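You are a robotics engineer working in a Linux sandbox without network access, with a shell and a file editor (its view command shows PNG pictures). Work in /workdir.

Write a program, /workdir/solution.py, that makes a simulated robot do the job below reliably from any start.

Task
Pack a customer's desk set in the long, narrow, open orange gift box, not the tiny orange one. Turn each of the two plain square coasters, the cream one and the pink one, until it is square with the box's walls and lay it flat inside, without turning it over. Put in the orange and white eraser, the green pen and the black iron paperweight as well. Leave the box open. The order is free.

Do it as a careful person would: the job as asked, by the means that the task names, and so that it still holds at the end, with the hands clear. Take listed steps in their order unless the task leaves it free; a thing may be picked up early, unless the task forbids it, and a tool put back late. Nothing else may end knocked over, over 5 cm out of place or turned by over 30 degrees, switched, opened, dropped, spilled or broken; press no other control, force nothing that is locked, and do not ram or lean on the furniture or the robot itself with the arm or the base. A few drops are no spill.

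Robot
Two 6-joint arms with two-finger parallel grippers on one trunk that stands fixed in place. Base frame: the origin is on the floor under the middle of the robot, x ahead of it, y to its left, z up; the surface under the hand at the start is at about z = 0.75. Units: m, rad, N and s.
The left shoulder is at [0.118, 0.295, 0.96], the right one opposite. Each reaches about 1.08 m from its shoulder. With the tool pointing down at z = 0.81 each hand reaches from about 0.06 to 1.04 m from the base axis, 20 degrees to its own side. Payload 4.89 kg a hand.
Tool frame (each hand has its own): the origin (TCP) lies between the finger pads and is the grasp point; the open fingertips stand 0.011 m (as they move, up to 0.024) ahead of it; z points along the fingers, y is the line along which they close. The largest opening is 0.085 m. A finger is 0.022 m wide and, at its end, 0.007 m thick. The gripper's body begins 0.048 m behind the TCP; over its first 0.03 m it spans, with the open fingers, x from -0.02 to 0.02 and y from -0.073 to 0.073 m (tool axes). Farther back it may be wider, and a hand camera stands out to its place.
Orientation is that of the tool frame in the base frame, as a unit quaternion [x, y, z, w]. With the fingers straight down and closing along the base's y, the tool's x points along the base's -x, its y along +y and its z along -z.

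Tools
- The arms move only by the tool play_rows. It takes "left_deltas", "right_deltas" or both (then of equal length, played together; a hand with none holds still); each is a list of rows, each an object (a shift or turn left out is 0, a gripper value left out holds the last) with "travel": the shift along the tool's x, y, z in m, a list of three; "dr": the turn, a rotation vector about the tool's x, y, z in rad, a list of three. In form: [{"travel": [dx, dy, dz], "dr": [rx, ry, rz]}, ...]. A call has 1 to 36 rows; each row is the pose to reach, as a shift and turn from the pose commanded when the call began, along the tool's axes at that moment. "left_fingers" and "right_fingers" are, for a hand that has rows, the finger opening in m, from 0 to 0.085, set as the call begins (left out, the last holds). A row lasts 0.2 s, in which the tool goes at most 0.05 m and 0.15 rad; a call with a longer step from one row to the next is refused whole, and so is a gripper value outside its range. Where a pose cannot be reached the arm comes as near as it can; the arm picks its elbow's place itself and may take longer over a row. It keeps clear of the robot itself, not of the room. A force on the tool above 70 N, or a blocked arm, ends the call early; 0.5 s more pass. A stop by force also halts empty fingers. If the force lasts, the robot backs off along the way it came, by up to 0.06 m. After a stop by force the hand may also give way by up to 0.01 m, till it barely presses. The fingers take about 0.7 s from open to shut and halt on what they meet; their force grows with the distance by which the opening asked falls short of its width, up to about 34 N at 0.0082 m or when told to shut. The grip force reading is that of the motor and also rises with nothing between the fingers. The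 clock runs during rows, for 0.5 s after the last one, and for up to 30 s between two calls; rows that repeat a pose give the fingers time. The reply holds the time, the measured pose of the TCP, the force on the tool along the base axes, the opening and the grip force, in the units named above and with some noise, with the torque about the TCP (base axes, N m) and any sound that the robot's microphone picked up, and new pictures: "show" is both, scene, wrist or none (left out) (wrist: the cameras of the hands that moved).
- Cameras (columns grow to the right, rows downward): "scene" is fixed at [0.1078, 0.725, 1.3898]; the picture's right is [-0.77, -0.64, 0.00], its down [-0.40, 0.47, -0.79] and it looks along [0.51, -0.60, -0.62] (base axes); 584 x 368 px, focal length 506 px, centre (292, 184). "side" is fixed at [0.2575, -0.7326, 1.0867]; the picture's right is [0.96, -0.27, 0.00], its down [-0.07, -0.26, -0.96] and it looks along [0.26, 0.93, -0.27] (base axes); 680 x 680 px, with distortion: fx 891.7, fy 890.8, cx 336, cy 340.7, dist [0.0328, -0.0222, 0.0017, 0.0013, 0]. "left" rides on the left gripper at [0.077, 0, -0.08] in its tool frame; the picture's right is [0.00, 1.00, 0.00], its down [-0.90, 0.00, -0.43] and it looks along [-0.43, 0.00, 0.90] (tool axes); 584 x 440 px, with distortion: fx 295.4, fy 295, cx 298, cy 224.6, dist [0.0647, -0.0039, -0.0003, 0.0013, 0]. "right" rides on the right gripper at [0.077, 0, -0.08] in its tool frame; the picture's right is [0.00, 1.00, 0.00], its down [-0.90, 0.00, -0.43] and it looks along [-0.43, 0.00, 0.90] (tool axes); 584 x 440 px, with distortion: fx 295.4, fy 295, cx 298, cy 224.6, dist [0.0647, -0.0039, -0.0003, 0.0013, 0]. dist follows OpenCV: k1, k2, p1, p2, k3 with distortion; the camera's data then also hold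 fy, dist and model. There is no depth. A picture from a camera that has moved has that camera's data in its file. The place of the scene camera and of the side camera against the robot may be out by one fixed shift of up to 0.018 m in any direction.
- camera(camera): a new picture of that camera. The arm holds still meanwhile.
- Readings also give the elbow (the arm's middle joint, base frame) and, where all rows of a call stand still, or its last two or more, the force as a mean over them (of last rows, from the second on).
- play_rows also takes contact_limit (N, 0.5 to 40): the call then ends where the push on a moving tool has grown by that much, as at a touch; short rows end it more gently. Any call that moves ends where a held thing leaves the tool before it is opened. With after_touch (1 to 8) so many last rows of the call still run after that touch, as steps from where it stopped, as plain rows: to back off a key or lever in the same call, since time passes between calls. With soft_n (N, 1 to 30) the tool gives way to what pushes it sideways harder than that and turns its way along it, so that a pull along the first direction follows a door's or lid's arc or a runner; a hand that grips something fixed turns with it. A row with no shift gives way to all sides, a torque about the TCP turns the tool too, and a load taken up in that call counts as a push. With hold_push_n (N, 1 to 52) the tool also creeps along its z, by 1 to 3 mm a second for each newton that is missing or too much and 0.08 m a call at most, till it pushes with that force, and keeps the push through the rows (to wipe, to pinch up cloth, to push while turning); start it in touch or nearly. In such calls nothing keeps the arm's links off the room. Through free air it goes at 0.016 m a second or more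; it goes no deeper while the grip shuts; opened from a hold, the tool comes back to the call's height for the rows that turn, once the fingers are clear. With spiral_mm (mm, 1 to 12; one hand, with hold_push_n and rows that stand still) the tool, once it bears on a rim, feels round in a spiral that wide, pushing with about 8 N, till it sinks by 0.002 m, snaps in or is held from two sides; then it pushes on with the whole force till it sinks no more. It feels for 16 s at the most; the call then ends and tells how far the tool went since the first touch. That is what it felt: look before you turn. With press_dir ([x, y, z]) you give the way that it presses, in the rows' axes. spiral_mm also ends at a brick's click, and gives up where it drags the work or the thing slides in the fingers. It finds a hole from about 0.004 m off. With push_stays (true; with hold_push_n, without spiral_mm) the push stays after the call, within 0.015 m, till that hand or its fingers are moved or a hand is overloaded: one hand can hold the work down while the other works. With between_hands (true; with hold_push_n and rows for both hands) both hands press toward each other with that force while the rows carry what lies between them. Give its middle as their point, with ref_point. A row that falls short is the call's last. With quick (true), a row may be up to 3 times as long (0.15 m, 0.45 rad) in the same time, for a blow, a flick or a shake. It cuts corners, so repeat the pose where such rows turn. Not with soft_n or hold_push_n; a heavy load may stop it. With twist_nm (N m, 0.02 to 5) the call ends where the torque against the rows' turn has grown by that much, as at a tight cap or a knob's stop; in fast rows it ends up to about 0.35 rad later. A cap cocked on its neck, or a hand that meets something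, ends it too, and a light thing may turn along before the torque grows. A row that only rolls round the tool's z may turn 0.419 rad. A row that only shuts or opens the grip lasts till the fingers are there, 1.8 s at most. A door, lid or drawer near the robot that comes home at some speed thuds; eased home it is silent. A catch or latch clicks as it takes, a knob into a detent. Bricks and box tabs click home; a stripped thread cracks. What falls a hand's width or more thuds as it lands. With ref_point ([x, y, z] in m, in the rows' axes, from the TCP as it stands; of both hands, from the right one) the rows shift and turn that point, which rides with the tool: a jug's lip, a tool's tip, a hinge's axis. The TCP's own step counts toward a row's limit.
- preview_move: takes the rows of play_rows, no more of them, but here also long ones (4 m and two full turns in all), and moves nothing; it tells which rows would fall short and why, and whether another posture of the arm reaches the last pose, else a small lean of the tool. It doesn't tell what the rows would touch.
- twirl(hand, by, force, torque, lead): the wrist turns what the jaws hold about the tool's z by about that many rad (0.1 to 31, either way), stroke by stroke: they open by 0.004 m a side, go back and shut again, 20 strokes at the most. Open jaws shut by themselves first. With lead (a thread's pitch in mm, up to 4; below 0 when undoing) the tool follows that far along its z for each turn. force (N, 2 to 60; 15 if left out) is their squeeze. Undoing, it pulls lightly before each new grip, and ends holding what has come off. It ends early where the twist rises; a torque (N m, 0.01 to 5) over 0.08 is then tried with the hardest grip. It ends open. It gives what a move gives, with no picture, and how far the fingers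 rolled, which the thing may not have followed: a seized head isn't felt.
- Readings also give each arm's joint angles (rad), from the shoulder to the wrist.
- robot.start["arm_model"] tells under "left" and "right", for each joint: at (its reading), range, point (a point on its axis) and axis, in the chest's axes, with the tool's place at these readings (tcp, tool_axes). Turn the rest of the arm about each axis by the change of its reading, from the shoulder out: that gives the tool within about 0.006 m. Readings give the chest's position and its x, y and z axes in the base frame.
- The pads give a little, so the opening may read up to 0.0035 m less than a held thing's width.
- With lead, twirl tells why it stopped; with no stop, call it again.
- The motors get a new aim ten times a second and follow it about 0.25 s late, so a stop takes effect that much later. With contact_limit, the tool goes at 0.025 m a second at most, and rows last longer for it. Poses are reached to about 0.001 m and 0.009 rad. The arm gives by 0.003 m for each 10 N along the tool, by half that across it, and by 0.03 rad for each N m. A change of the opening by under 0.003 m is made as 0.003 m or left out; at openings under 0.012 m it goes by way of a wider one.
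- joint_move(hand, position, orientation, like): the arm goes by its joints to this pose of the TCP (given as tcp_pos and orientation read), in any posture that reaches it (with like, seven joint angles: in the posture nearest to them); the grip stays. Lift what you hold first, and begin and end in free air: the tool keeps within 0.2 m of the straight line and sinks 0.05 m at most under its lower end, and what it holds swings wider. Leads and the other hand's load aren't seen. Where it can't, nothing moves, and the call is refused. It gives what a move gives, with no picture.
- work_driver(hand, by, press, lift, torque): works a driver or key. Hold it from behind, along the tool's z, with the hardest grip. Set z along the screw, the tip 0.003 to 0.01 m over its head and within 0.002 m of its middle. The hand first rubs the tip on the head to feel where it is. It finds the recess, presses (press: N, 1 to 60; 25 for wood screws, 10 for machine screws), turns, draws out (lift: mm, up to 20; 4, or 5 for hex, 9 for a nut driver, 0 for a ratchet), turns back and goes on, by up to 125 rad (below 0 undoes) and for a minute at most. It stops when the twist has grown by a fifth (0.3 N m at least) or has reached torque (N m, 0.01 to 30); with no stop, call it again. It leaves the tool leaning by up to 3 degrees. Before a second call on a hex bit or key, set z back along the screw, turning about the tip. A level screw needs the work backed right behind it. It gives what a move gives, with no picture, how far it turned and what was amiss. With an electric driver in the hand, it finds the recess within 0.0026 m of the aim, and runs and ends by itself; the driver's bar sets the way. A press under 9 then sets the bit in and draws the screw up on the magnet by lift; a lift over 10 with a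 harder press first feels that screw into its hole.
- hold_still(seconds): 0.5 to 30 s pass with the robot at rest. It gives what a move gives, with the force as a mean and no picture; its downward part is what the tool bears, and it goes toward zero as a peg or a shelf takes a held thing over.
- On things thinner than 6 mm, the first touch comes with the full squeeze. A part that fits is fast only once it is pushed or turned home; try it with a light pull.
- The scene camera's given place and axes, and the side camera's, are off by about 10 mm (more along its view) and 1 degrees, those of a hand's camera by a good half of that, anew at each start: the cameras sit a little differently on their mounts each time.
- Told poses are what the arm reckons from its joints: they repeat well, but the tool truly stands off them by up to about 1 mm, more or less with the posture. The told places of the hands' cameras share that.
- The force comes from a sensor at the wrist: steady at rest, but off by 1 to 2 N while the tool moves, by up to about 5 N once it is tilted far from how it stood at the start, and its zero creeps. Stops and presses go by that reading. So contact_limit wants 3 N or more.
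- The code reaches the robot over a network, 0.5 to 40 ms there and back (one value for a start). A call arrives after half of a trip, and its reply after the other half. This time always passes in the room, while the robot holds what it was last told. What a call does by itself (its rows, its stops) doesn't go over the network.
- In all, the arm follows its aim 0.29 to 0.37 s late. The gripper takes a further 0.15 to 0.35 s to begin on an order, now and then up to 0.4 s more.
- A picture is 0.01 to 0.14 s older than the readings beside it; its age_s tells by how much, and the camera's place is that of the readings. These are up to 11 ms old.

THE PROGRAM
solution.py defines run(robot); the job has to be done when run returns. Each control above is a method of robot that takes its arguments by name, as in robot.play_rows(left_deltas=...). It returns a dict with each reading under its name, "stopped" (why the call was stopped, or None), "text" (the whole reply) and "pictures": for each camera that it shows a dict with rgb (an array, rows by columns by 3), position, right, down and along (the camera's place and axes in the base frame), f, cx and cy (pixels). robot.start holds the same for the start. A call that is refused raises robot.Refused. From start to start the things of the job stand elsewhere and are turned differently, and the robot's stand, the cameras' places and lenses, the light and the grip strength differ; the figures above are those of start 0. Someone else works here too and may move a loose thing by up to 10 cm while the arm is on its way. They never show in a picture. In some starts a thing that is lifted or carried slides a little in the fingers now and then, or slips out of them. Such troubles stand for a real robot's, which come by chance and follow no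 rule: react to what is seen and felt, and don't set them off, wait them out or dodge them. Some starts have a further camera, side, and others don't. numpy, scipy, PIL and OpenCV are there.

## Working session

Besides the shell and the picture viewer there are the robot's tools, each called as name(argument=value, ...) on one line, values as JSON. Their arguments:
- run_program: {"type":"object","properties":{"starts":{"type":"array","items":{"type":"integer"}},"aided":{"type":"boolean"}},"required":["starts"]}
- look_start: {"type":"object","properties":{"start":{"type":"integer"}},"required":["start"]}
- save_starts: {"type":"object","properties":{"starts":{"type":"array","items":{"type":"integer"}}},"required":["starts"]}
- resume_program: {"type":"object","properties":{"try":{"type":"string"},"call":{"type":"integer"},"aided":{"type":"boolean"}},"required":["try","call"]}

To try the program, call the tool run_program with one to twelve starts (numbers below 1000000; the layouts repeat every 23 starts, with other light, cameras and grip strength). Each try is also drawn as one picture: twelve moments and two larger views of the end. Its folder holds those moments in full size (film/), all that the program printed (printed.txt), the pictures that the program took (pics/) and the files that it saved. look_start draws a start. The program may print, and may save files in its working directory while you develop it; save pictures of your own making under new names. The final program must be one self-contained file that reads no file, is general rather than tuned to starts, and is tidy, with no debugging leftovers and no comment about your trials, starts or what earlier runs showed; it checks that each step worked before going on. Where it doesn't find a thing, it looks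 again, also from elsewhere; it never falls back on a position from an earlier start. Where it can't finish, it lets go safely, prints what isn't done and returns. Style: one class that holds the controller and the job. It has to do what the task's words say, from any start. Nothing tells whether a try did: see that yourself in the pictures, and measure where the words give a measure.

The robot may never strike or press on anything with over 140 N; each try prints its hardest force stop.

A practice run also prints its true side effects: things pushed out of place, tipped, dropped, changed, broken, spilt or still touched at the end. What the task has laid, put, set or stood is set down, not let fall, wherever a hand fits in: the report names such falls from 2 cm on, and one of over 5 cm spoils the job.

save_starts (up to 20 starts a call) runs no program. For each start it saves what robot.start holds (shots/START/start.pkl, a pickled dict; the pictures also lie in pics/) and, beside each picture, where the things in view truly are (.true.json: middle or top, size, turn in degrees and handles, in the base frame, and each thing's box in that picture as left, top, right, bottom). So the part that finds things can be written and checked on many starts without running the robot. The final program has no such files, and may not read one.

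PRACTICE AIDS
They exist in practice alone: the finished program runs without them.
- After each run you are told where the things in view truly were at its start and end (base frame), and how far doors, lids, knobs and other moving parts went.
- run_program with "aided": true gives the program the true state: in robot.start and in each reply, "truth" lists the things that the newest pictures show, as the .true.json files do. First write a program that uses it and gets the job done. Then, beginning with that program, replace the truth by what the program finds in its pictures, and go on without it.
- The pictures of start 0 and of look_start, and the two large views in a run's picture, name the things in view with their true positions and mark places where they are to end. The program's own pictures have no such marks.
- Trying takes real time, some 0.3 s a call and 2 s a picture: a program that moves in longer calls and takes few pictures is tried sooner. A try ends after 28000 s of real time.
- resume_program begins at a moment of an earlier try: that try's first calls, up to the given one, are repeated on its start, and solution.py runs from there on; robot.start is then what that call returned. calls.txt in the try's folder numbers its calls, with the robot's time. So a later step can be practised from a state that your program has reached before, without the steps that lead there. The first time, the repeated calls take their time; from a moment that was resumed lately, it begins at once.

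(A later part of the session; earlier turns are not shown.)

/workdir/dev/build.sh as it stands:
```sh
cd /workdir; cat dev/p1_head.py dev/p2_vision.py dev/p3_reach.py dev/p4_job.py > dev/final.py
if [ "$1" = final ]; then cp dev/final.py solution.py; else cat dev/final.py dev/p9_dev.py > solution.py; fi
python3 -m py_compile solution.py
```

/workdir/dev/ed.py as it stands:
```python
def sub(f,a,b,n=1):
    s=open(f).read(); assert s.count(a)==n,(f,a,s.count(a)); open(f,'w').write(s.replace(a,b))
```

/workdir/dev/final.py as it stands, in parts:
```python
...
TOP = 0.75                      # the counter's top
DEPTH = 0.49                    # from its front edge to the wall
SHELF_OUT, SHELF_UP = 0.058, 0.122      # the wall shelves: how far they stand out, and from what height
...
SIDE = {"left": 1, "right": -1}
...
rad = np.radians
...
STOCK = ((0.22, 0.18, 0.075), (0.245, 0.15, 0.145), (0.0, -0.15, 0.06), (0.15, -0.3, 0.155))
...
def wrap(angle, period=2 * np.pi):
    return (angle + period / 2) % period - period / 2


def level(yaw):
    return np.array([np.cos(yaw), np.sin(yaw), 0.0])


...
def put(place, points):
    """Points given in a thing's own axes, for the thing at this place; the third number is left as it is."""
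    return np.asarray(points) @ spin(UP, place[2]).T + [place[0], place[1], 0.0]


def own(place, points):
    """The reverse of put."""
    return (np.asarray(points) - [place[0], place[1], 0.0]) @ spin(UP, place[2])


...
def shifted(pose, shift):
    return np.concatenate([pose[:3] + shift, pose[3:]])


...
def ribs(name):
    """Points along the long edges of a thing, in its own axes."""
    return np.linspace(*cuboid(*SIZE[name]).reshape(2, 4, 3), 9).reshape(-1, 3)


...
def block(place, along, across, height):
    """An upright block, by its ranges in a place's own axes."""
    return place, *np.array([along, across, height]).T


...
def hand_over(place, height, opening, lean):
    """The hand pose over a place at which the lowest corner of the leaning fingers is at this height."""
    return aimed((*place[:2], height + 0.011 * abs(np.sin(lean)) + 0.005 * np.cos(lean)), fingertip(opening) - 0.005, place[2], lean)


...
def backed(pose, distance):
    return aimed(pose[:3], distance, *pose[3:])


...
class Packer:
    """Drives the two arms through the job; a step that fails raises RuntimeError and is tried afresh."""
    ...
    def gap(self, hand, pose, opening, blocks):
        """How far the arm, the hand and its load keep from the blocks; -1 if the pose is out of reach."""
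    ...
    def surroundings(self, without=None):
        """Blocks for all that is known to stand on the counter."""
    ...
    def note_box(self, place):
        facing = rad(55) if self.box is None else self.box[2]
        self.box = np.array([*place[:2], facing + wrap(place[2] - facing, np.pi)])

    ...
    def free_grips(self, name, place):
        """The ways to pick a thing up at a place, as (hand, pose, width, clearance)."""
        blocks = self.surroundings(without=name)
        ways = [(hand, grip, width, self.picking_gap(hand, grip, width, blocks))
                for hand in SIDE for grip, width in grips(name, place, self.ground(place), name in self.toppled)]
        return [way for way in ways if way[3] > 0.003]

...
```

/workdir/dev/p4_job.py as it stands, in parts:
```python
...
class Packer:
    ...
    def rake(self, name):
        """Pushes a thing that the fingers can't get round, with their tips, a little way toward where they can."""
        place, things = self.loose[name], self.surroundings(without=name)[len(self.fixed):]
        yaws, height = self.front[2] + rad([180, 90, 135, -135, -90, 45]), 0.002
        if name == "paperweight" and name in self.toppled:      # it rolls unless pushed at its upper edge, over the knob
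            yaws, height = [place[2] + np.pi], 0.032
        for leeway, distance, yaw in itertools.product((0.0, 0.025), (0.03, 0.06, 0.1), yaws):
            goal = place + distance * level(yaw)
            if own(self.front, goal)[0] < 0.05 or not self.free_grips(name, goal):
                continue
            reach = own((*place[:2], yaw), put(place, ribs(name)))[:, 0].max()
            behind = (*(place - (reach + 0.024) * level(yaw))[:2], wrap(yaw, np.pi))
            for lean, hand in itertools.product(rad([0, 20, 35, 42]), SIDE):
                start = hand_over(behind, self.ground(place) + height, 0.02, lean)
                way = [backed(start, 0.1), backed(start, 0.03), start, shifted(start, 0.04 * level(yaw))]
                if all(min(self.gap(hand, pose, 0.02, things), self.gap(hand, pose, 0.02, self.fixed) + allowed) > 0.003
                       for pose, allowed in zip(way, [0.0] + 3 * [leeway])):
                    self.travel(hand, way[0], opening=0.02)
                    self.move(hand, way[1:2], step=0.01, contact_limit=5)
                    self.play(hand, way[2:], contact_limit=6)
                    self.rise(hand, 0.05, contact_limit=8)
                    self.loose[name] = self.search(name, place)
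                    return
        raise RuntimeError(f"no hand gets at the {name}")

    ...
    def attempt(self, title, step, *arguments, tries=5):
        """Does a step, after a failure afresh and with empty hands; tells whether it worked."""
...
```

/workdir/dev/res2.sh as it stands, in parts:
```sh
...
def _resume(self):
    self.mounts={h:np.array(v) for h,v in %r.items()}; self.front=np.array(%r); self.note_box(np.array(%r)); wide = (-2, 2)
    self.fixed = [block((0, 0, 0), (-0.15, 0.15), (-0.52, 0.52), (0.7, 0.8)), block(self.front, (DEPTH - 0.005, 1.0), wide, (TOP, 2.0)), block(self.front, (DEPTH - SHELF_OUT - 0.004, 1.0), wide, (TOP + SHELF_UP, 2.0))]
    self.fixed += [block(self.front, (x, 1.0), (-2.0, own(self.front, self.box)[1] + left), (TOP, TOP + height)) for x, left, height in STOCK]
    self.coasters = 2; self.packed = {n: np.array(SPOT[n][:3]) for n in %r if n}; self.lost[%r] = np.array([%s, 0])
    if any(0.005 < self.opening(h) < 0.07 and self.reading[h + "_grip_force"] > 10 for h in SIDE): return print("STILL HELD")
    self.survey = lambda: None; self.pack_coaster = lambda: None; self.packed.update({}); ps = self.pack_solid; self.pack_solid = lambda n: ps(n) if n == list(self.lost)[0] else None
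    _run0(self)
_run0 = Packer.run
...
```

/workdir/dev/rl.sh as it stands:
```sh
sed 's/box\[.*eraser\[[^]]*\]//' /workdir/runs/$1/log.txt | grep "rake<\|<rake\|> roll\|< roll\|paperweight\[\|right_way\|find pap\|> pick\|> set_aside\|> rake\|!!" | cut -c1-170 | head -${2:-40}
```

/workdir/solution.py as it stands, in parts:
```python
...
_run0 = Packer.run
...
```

```bash
cd /workdir; sh dev/rl.sh $(ls runs | tail -1) 60
```

```text
  #3 camera right  y-112 t0 paperweight[0.682, -0.204, 0.766] y-57 t127
   find paperweight [ 0.6901 -0.1957  4.0008] q0.58 err(8.1 8.3 0.0)
   find paperweight [ 0.6902 -0.196   3.9495] q0.61 err(8.2 8.0 -0.0) [ 0.6711 -0.331   3.7335] q0.14 err(-10.9 -127.0 -0.0)
   right_way_up paperweight False
> roll paperweight
< roll False
> rake paperweight
!! rake RuntimeError('no hand gets at the paperweight')
!! set_right RuntimeError('no hand gets at the paperweight')
   find paperweight [ 0.6902 -0.196   3.9437] q0.65 err(8.2 8.0 -0.0) [ 0.6655 -0.3295  5.6839] q0.15 err(-16.5 -125.5 0.0)
   right_way_up paperweight False
> roll paperweight
< roll False
> rake paperweight
!! rake RuntimeError('no hand gets at the paperweight')
!! set_right RuntimeError('no hand gets at the paperweight')
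> rake paperweight
!! rake RuntimeError('no hand gets at the paperweight')
!! pack_solid RuntimeError('no hand gets at the paperweight')
   find paperweight [ 0.6902 -0.1962  3.9459] q0.60 err(8.2 7.8 -0.0) [ 0.671  -0.3283  3.7561] q0.14 err(-11.0 -124.3 0.0)
   right_way_up paperweight False
> roll paperweight
< roll False
> rake paperweight
!! rake RuntimeError('no hand gets at the paperweight')
!! set_right RuntimeError('no hand gets at the paperweight')
   find paperweight [ 0.69   -0.1955  3.9571] q0.54 err(8.0 8.5 0.0) [ 0.6618 -0.327   5.6936] q0.15 err(-20.2 -123.0 -0.0)
   right_way_up paperweight False
> roll paperweight
< roll False
> rake paperweight
!! rake RuntimeError('no hand gets at the paperweight')
!! set_right RuntimeError('no hand gets at the paperweight')
> rake paperweight
!! rake RuntimeError('no hand gets at the paperweight')
!! pack_solid RuntimeError('no hand gets at the paperweight')
   find paperweight [ 0.6898 -0.1957  3.9478] q0.58 err(7.8 8.3 -0.0) [ 0.6708 -0.3311  3.7527] q0.15 err(-11.2 -127.1 -0.0)
   right_way_up paperweight False
> roll paperweight
< roll False
> rake paperweight
!! rake RuntimeError('no hand gets at the paperweight')
!! set_right RuntimeError('no hand gets at the paperweight')
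   find paperweight [ 0.69   -0.1957  3.9606] q0.53 err(8.0 8.3 -0.0) [ 0.6711 -0.3274  3.745 ] q0.14 err(-10.9 -123.4 -0.0)
   right_way_up paperweight False
> roll paperweight
< roll False
> rake paperweight
!! rake RuntimeError('no hand gets at the paperweight')
!! set_right RuntimeError('no hand gets at the paperweight')
> rake paperweight
!! rake RuntimeError('no hand gets at the paperweight')
!! pack_solid RuntimeError('no hand gets at the paperweight')
   find paperweight [ 0.6898 -0.1961  3.9429] q0.60 err(7.8 7.9 0.0) [ 0.6706 -0.328   3.7579] q0.14 err(-11.4 -124.0 0.0)
   right_way_up paperweight False
> roll paperweight
< roll False
> rake paperweight
!! rake RuntimeError('no hand gets at the paperweight')
!! set_right RuntimeError('no hand gets at the paperweight')
```

```bash
cd /workdir/dev; cat > off.py <<'E'
from final import *
np.set_printoptions(precision=4, suppress=True, linewidth=160)
def packer(front,box):
    P=Packer(SimpleNamespace(start={})); P.front=np.array(front); P.note_box(np.array([box[0],box[1],rad(box[2])])); wide=(-2,2)
    P.fixed=[block((0,0,0),(-0.15,0.15),(-0.52,0.52),(0.7,0.8)),block(P.front,(DEPTH-0.005,1.0),wide,(TOP,2.0)),block(P.front,(DEPTH-SHELF_OUT-0.004,1.0),wide,(TOP+SHELF_UP,2.0))]
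    P.fixed+=[block(P.front,(x,1.0),(-2.0,own(P.front,P.box)[1]+left),(TOP,TOP+h)) for x,left,h in STOCK]
    return P
E
cat > t21.py <<'E'
from off import *
for box,place in (((0.586,-0.358,89.3),(0.69,-0.196,3.95)),((0.56,-0.232,-56),(0.6455,-0.115,4.78))):
    P=packer((0.462,0,0),box); place=np.array(place); name='paperweight'; P.loose[name]=place; P.toppled.add(name); yaw=place[2]+np.pi
    things=P.surroundings(without=name)[len(P.fixed):]
    print([len(P.free_grips(name,place+d*level(yaw))) for d in (0,0.03,0.06,0.1,0.15)])
    reach=own((*place[:2],yaw),put(place,ribs(name)))[:,0].max(); behind=(*(place-(reach+0.024)*level(yaw))[:2],wrap(yaw,np.pi))
    for lean,hand in itertools.product(rad([0,20,35,42]),SIDE):
        start=hand_over(behind,TOP+0.032,0.02,lean); way=[backed(start,0.1),backed(start,0.03),start,shifted(start,0.04*level(yaw))]
        print(round(np.degrees(lean)),hand,np.array([P.gap(hand,p,0.02,things) for p in way]),np.array([P.gap(hand,p,0.02,P.fixed) for p in way]))
E
python3 t21.py
```

```text
[0, 0, 0, 0, 4]
0 left [0.0783 0.0179 0.0142 0.0502] [ 0.0305  0.0026 -0.0042 -0.0291]
0 right [0.0783 0.0179 0.0142 0.0502] [ 0.0305  0.0026 -0.0042 -0.0291]
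20 left [-1.      0.0103  0.0097  0.0374] [-1.      0.0161  0.0047 -0.0186]
20 right [0.0711 0.0103 0.0097 0.0374] [ 0.0576  0.0161  0.0047 -0.0186]
35 left [-1.     -1.      0.0044  0.023 ] [-1.     -1.      0.0094 -0.0182]
35 right [0.06   0.005  0.0044 0.023 ] [ 0.0706  0.0213  0.0094 -0.0182]
42 left [-1.     -1.     -1.      0.0166] [-1.     -1.     -1.     -0.0179]
42 right [0.0538 0.0024 0.0007 0.0166] [ 0.0718  0.0236  0.0097 -0.0179]
[0, 0, 0, 16, 20]
0 left [0.0853 0.0368 0.0253 0.042 ] [ 0.0337  0.0009 -0.0096 -0.0069]
0 right [0.0853 0.0368 0.0253 0.042 ] [ 0.0337  0.0009 -0.0096 -0.0069]
20 left [0.094  0.0429 0.0327 0.0505] [ 0.0326 -0.004  -0.0075 -0.0048]
20 right [0.094  0.0429 0.0327 0.0505] [ 0.0326 -0.004  -0.0075 -0.0048]
35 left [0.0939 0.0466 0.0359 0.0546] [ 0.025  -0.0049 -0.0061 -0.0045]
35 right [0.0939 0.0466 0.0359 0.0546] [ 0.025  -0.0049 -0.0061 -0.0045]
42 left [0.0928 0.048  0.0362 0.0559] [ 0.0253 -0.0041 -0.0072 -0.0045]
42 right [0.0928 0.048  0.0362 0.0559] [ 0.0253 -0.0041 -0.0072 -0.0045]
```

```bash
cd /workdir/dev; python3 - <<'E'
from ed import sub
sub('p4_job.py','(0.03, 0.06, 0.1), yaws)','(0.03, 0.06, 0.1, 0.15), yaws)')
sub('p4_job.py','shifted(start, 0.04 * level(yaw))]','shifted(start, 0.045 * level(yaw))]')
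sub('res2.sh','    _run0(self)','    print(self.attempt("t", self.pack_solid, list(self.lost)[0], tries=2))')
E
cd ..; sh dev/res2.sh 018_start60 0.586,-0.358,89.3 "" paperweight 0.64,-0.258; python3 -m py_compile solution.py
```

```text
(no output)
```

resume_program(try="018_start60", call=50, aided=true)

```text
start 60: the program ran to its end; ended at 103 s after 15 calls; force stops 0; side effects: paperweight tipped; paperweight was dropped, not set down; iron paperweight was let fall 10 cm into its place; picture: runs/039_start60/film.png
truly, at the start (base frame, m): cream pulp coaster middle [0.51, -0.172, 0.751], turned 163.0 degrees; small persimmon gift box top [0.587, -0.358, 0.753], turned 89.0 degrees; pink pulp coaster middle [0.501, -0.008, 0.751], turned 91.0 degrees; pen middle [0.596, 0.099, 0.755], turned 168.0 degrees; eraser middle [0.496, 0.263, 0.756], turned -112.0 degrees; iron paperweight middle [0.837, 0.188, 0.77], turned -16.0 degrees; orange trinket box lid middle [0.758, -0.323, 0.857], turned -88.0 degrees; small persimmon gift box middle [0.587, -0.358, 0.778], turned 89.0 degrees; large persimmon gift box lid middle [0.79, -0.355, 0.794], turned -89.0 degrees; orange trinket box middle [0.832, -0.32, 0.841], turned -88.0 degrees; large persimmon gift box middle [0.79, -0.355, 0.784], turned -89.0 degrees; lozenge postcard pack middle [0.929, -0.382, 1.054], turned -90.0 degrees; grass greeting card pack middle [0.635, 0.26, 0.753], turned -91.0 degrees; blossom letter envelope pack middle [0.927, -0.141, 0.967], turned -90.0 degrees; small persimmon gift box lid middle [0.65, -0.58, 0.772], turned 0.0 degrees; fern letter envelope pack middle [0.926, -0.155, 1.162], turned -90.0 degrees
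truly, at the end (base frame, m): cream pulp coaster middle [0.51, -0.172, 0.751], turned 163.0 degrees; small persimmon gift box top [0.587, -0.358, 0.753], turned 89.0 degrees; pink pulp coaster middle [0.501, -0.008, 0.751], turned 91.0 degrees; pen middle [0.596, 0.099, 0.755], turned 168.0 degrees; eraser middle [0.496, 0.263, 0.756], turned -112.0 degrees; iron paperweight middle [0.682, -0.204, 0.766], turned -57.0 degrees; orange trinket box lid middle [0.76, -0.323, 0.857], turned -88.0 degrees; orange trinket box middle [0.834, -0.321, 0.841], turned -88.0 degrees; blossom letter envelope pack middle [0.927, -0.141, 0.967], turned -90.0 degrees; large persimmon gift box lid middle [0.792, -0.357, 0.794], turned -89.0 degrees; large persimmon gift box middle [0.792, -0.356, 0.784], turned -89.0 degrees; lozenge greeting card pack middle [0.79, -0.05, 0.753], turned -89.0 degrees; small persimmon gift box middle [0.587, -0.358, 0.778], turned 89.0 degrees; fern letter envelope pack middle [0.926, -0.155, 1.162], turned -90.0 degrees; fern letter envelope pack middle [0.929, 0.011, 0.967], turned -90.0 degrees; lozenge postcard pack middle [0.929, -0.382, 1.054], turned -90.0 degrees
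righting the paperweight: no hand gets at the paperweight
righting the paperweight: no hand gets at the paperweight
t: no hand gets at the paperweight
righting the paperweight: no hand gets at the paperweight
righting the paperweight: no hand gets at the paperweight
t: no hand gets at the paperweight
False
```

```bash
cd /workdir; sh dev/rl.sh $(ls runs | tail -1) 200 | grep -v "find pap\|move<r" | head -70
```

```text
  #3 camera right  y-112 t0 paperweight[0.682, -0.204, 0.766] y-57 t127
   right_way_up paperweight False
> roll paperweight
< roll False
> rake paperweight
!! rake RuntimeError('no hand gets at the paperweight')
!! set_right RuntimeError('no hand gets at the paperweight')
   right_way_up paperweight False
> roll paperweight
< roll False
> rake paperweight
!! rake RuntimeError('no hand gets at the paperweight')
!! set_right RuntimeError('no hand gets at the paperweight')
> rake paperweight
!! rake RuntimeError('no hand gets at the paperweight')
!! pack_solid RuntimeError('no hand gets at the paperweight')
   right_way_up paperweight False
> roll paperweight
< roll False
> rake paperweight
!! rake RuntimeError('no hand gets at the paperweight')
!! set_right RuntimeError('no hand gets at the paperweight')
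   right_way_up paperweight False
> roll paperweight
< roll False
> rake paperweight
!! rake RuntimeError('no hand gets at the paperweight')
!! set_right RuntimeError('no hand gets at the paperweight')
> rake paperweight
!! rake RuntimeError('no hand gets at the paperweight')
!! pack_solid RuntimeError('no hand gets at the paperweight')
```

```bash
cd /workdir/dev; python3 - <<'E'
from ed import sub
sub('p4_job.py','itertools.product((0.0, 0.025), (0.03','itertools.product((0.0, 0.035), (0.03')
E
cd ..; sh dev/res2.sh 018_start60 0.586,-0.358,89.3 "" paperweight 0.64,-0.258; python3 -m py_compile solution.py
```

```text
(no output)
```

resume_program(try="018_start60", call=50, aided=true)

```text
start 60: the program ran to its end; ended at 410 s after 147 calls; force stops 0; side effects: none; picture: runs/040_start60/film.png
truly, at the start (base frame, m): cream pulp coaster middle [0.51, -0.172, 0.751], turned 163.0 degrees; small persimmon gift box top [0.587, -0.358, 0.753], turned 89.0 degrees; pink pulp coaster middle [0.501, -0.008, 0.751], turned 91.0 degrees; pen middle [0.596, 0.099, 0.755], turned 168.0 degrees; eraser middle [0.496, 0.263, 0.756], turned -112.0 degrees; iron paperweight middle [0.837, 0.188, 0.77], turned -16.0 degrees; orange trinket box lid middle [0.758, -0.323, 0.857], turned -88.0 degrees; small persimmon gift box middle [0.587, -0.358, 0.778], turned 89.0 degrees; large persimmon gift box lid middle [0.79, -0.355, 0.794], turned -89.0 degrees; orange trinket box middle [0.832, -0.32, 0.841], turned -88.0 degrees; large persimmon gift box middle [0.79, -0.355, 0.784], turned -89.0 degrees; lozenge postcard pack middle [0.929, -0.382, 1.054], turned -90.0 degrees; grass greeting card pack middle [0.635, 0.26, 0.753], turned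 -91.0 degrees; blossom letter envelope pack middle [0.927, -0.141, 0.967], turned -90.0 degrees; small persimmon gift box lid middle [0.65, -0.58, 0.772], turned 0.0 degrees; fern letter envelope pack middle [0.926, -0.155, 1.162], turned -90.0 degrees
truly, at the end (base frame, m): cream pulp coaster middle [0.51, -0.172, 0.751], turned 163.0 degrees; small persimmon gift box top [0.587, -0.358, 0.753], turned 89.0 degrees; pink pulp coaster middle [0.501, -0.008, 0.751], turned 91.0 degrees; pen middle [0.596, 0.099, 0.755], turned 168.0 degrees; eraser middle [0.496, 0.263, 0.756], turned -112.0 degrees; iron paperweight middle [0.574, -0.418, 0.773], turned -60.0 degrees; orange trinket box lid middle [0.779, -0.312, 0.857], turned -95.0 degrees; small persimmon gift box middle [0.587, -0.358, 0.778], turned 89.0 degrees; large persimmon gift box lid middle [0.807, -0.349, 0.794], turned -95.0 degrees; orange trinket box middle [0.852, -0.318, 0.841], turned -95.0 degrees; large persimmon gift box middle [0.807, -0.348, 0.784], turned -95.0 degrees; small persimmon gift box lid middle [0.65, -0.58, 0.772], turned 0.0 degrees; lozenge postcard pack middle [0.929, -0.382, 1.054], turned -90.0 degrees; fern postcard pack middle [0.926, -0.535, 1.054], turned -90.0 degrees; blossom letter envelope pack middle [0.927, -0.141, 0.967], turned -90.0 degrees; fern greeting card pack middle [0.53, 0.75, 0.753], turned -90.0 degrees
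righting the paperweight: it does not come the right way up
t: the fingers missed the paperweight
True
```

```bash
cd /workdir; sh dev/rl.sh $(ls runs | tail -1) 200 | grep -v "find pap\|move<r" | head -70
```

```text
  #3 camera right  y-112 t0 paperweight[0.682, -0.204, 0.766] y-57 t127
   right_way_up paperweight False
> roll paperweight
< roll False
> rake paperweight
  #10 rake<w l 2 t114 {'contact_limit': 6} [ 0.6699 -0.2166  0.8066] [46.  0.  0.] F [0.2, -0.4, -0.7] w 0.0201 g 0.2 stopped in row 2 (left hand): TOUCH; the commanded p
  #16 camera right paperweight[0.686, -0.199, 0.766] y-62 t127
   right_way_up paperweight False
> roll paperweight
< roll False
> rake paperweight
  #23 rake<w l 2 t147 {'contact_limit': 6} [ 0.6893 -0.1959  0.8071] [44.  0. -0.] F [-1.6, -0.7, 0.5] w 0.0201 g 0.0  
  #29 camera right paperweight[0.703, -0.182, 0.766] y-63 t127
   right_way_up paperweight False
> roll paperweight
< roll False
> rake paperweight
  #36 rake<w l 3 t181 {'contact_limit': 6} [ 0.7072 -0.179   0.8056] [45. -0. -0.] F [-1.4, -1.6, -0.4] w 0.0201 g 0.1  
  #41 camera right paperweight[0.72, -0.165, 0.766] y-63 t127
   right_way_up paperweight False
> roll paperweight
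< roll False
> rake paperweight
  #48 rake<w l 2 t214 {'contact_limit': 6} [ 0.7241 -0.161   0.8059] [43. -0. -0.] F [-1.0, -1.8, -0.1] w 0.0201 g 0.3  
  #53 camera right paperweight[0.739, -0.149, 0.766] y-62 t127
   right_way_up paperweight False
> roll paperweight
< roll False
> rake paperweight
  #60 rake<w l 3 t247 {'contact_limit': 6} [ 0.7415 -0.1473  0.8065] [45. -0. -0.] F [0.8, -0.8, -0.7] w 0.0201 g 0.0 stopped in row 3 (left hand): TOUCH; the commanded p
  #65 camera right paperweight[0.757, -0.133, 0.766] y-61 t127
   right_way_up paperweight False
> roll paperweight
< roll False
> rake paperweight
  #72 rake<w l 3 t281 {'contact_limit': 6} [ 0.7603 -0.1301  0.8064] [46.  0. -0.] F [-0.5, -1.7, 0.1] w 0.0201 g 0.2  
  #77 camera right paperweight[0.775, -0.117, 0.766] y-58 t127
   right_way_up paperweight False
> roll paperweight
< roll False
> set_aside paperweight
> pick paperweight
  #99 camera right paperweight[0.581, -0.047, 0.766] y-107 t127
   right_way_up paperweight False
> roll paperweight
> pick paperweight
< roll True
!! set_right RuntimeError('it does not come the right way up')
  #113 camera right paperweight[0.605, -0.043, 0.77] y-27 t0
   right_way_up paperweight True
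> pick paperweight
!! pick RuntimeError('the fingers missed the paperweight')
!! pack_solid RuntimeError('the fingers missed the paperweight')
  #126 camera right paperweight[0.668, -0.002, 0.77] y-27 t0
   right_way_up paperweight True
> pick paperweight
  #140 camera right paperweight[0.572, -0.417, 0.843] y-60 t1
  #147 camera right paperweight[0.574, -0.418, 0.773] y-60 t0
```

```bash
cd /workdir; sh dev/build.sh final; python3 -m pyflakes solution.py 2>&1 | head; wc -l solution.py; awk 'length>130' solution.py | wc -l; grep -n "open(\|pickle\|truth\|DEBUG" solution.py; python3 - <<'E'
import ast,re
s=open('/workdir/solution.py').read(); t=ast.parse(s)
names=[n.name for n in ast.walk(t) if isinstance(n,ast.FunctionDef)]+[x.id for n in t.body if isinstance(n,ast.Assign) for x in ast.walk(n.targets[0]) if isinstance(x,ast.Name)]
print([n for n in names if len(re.findall(r'\b'+n+r'\b',s))<2])
E
cp solution.py dev/sol_041.py
```

```text
python3.13: No module named pyflakes
1311 solution.py
1
['__init__']
```

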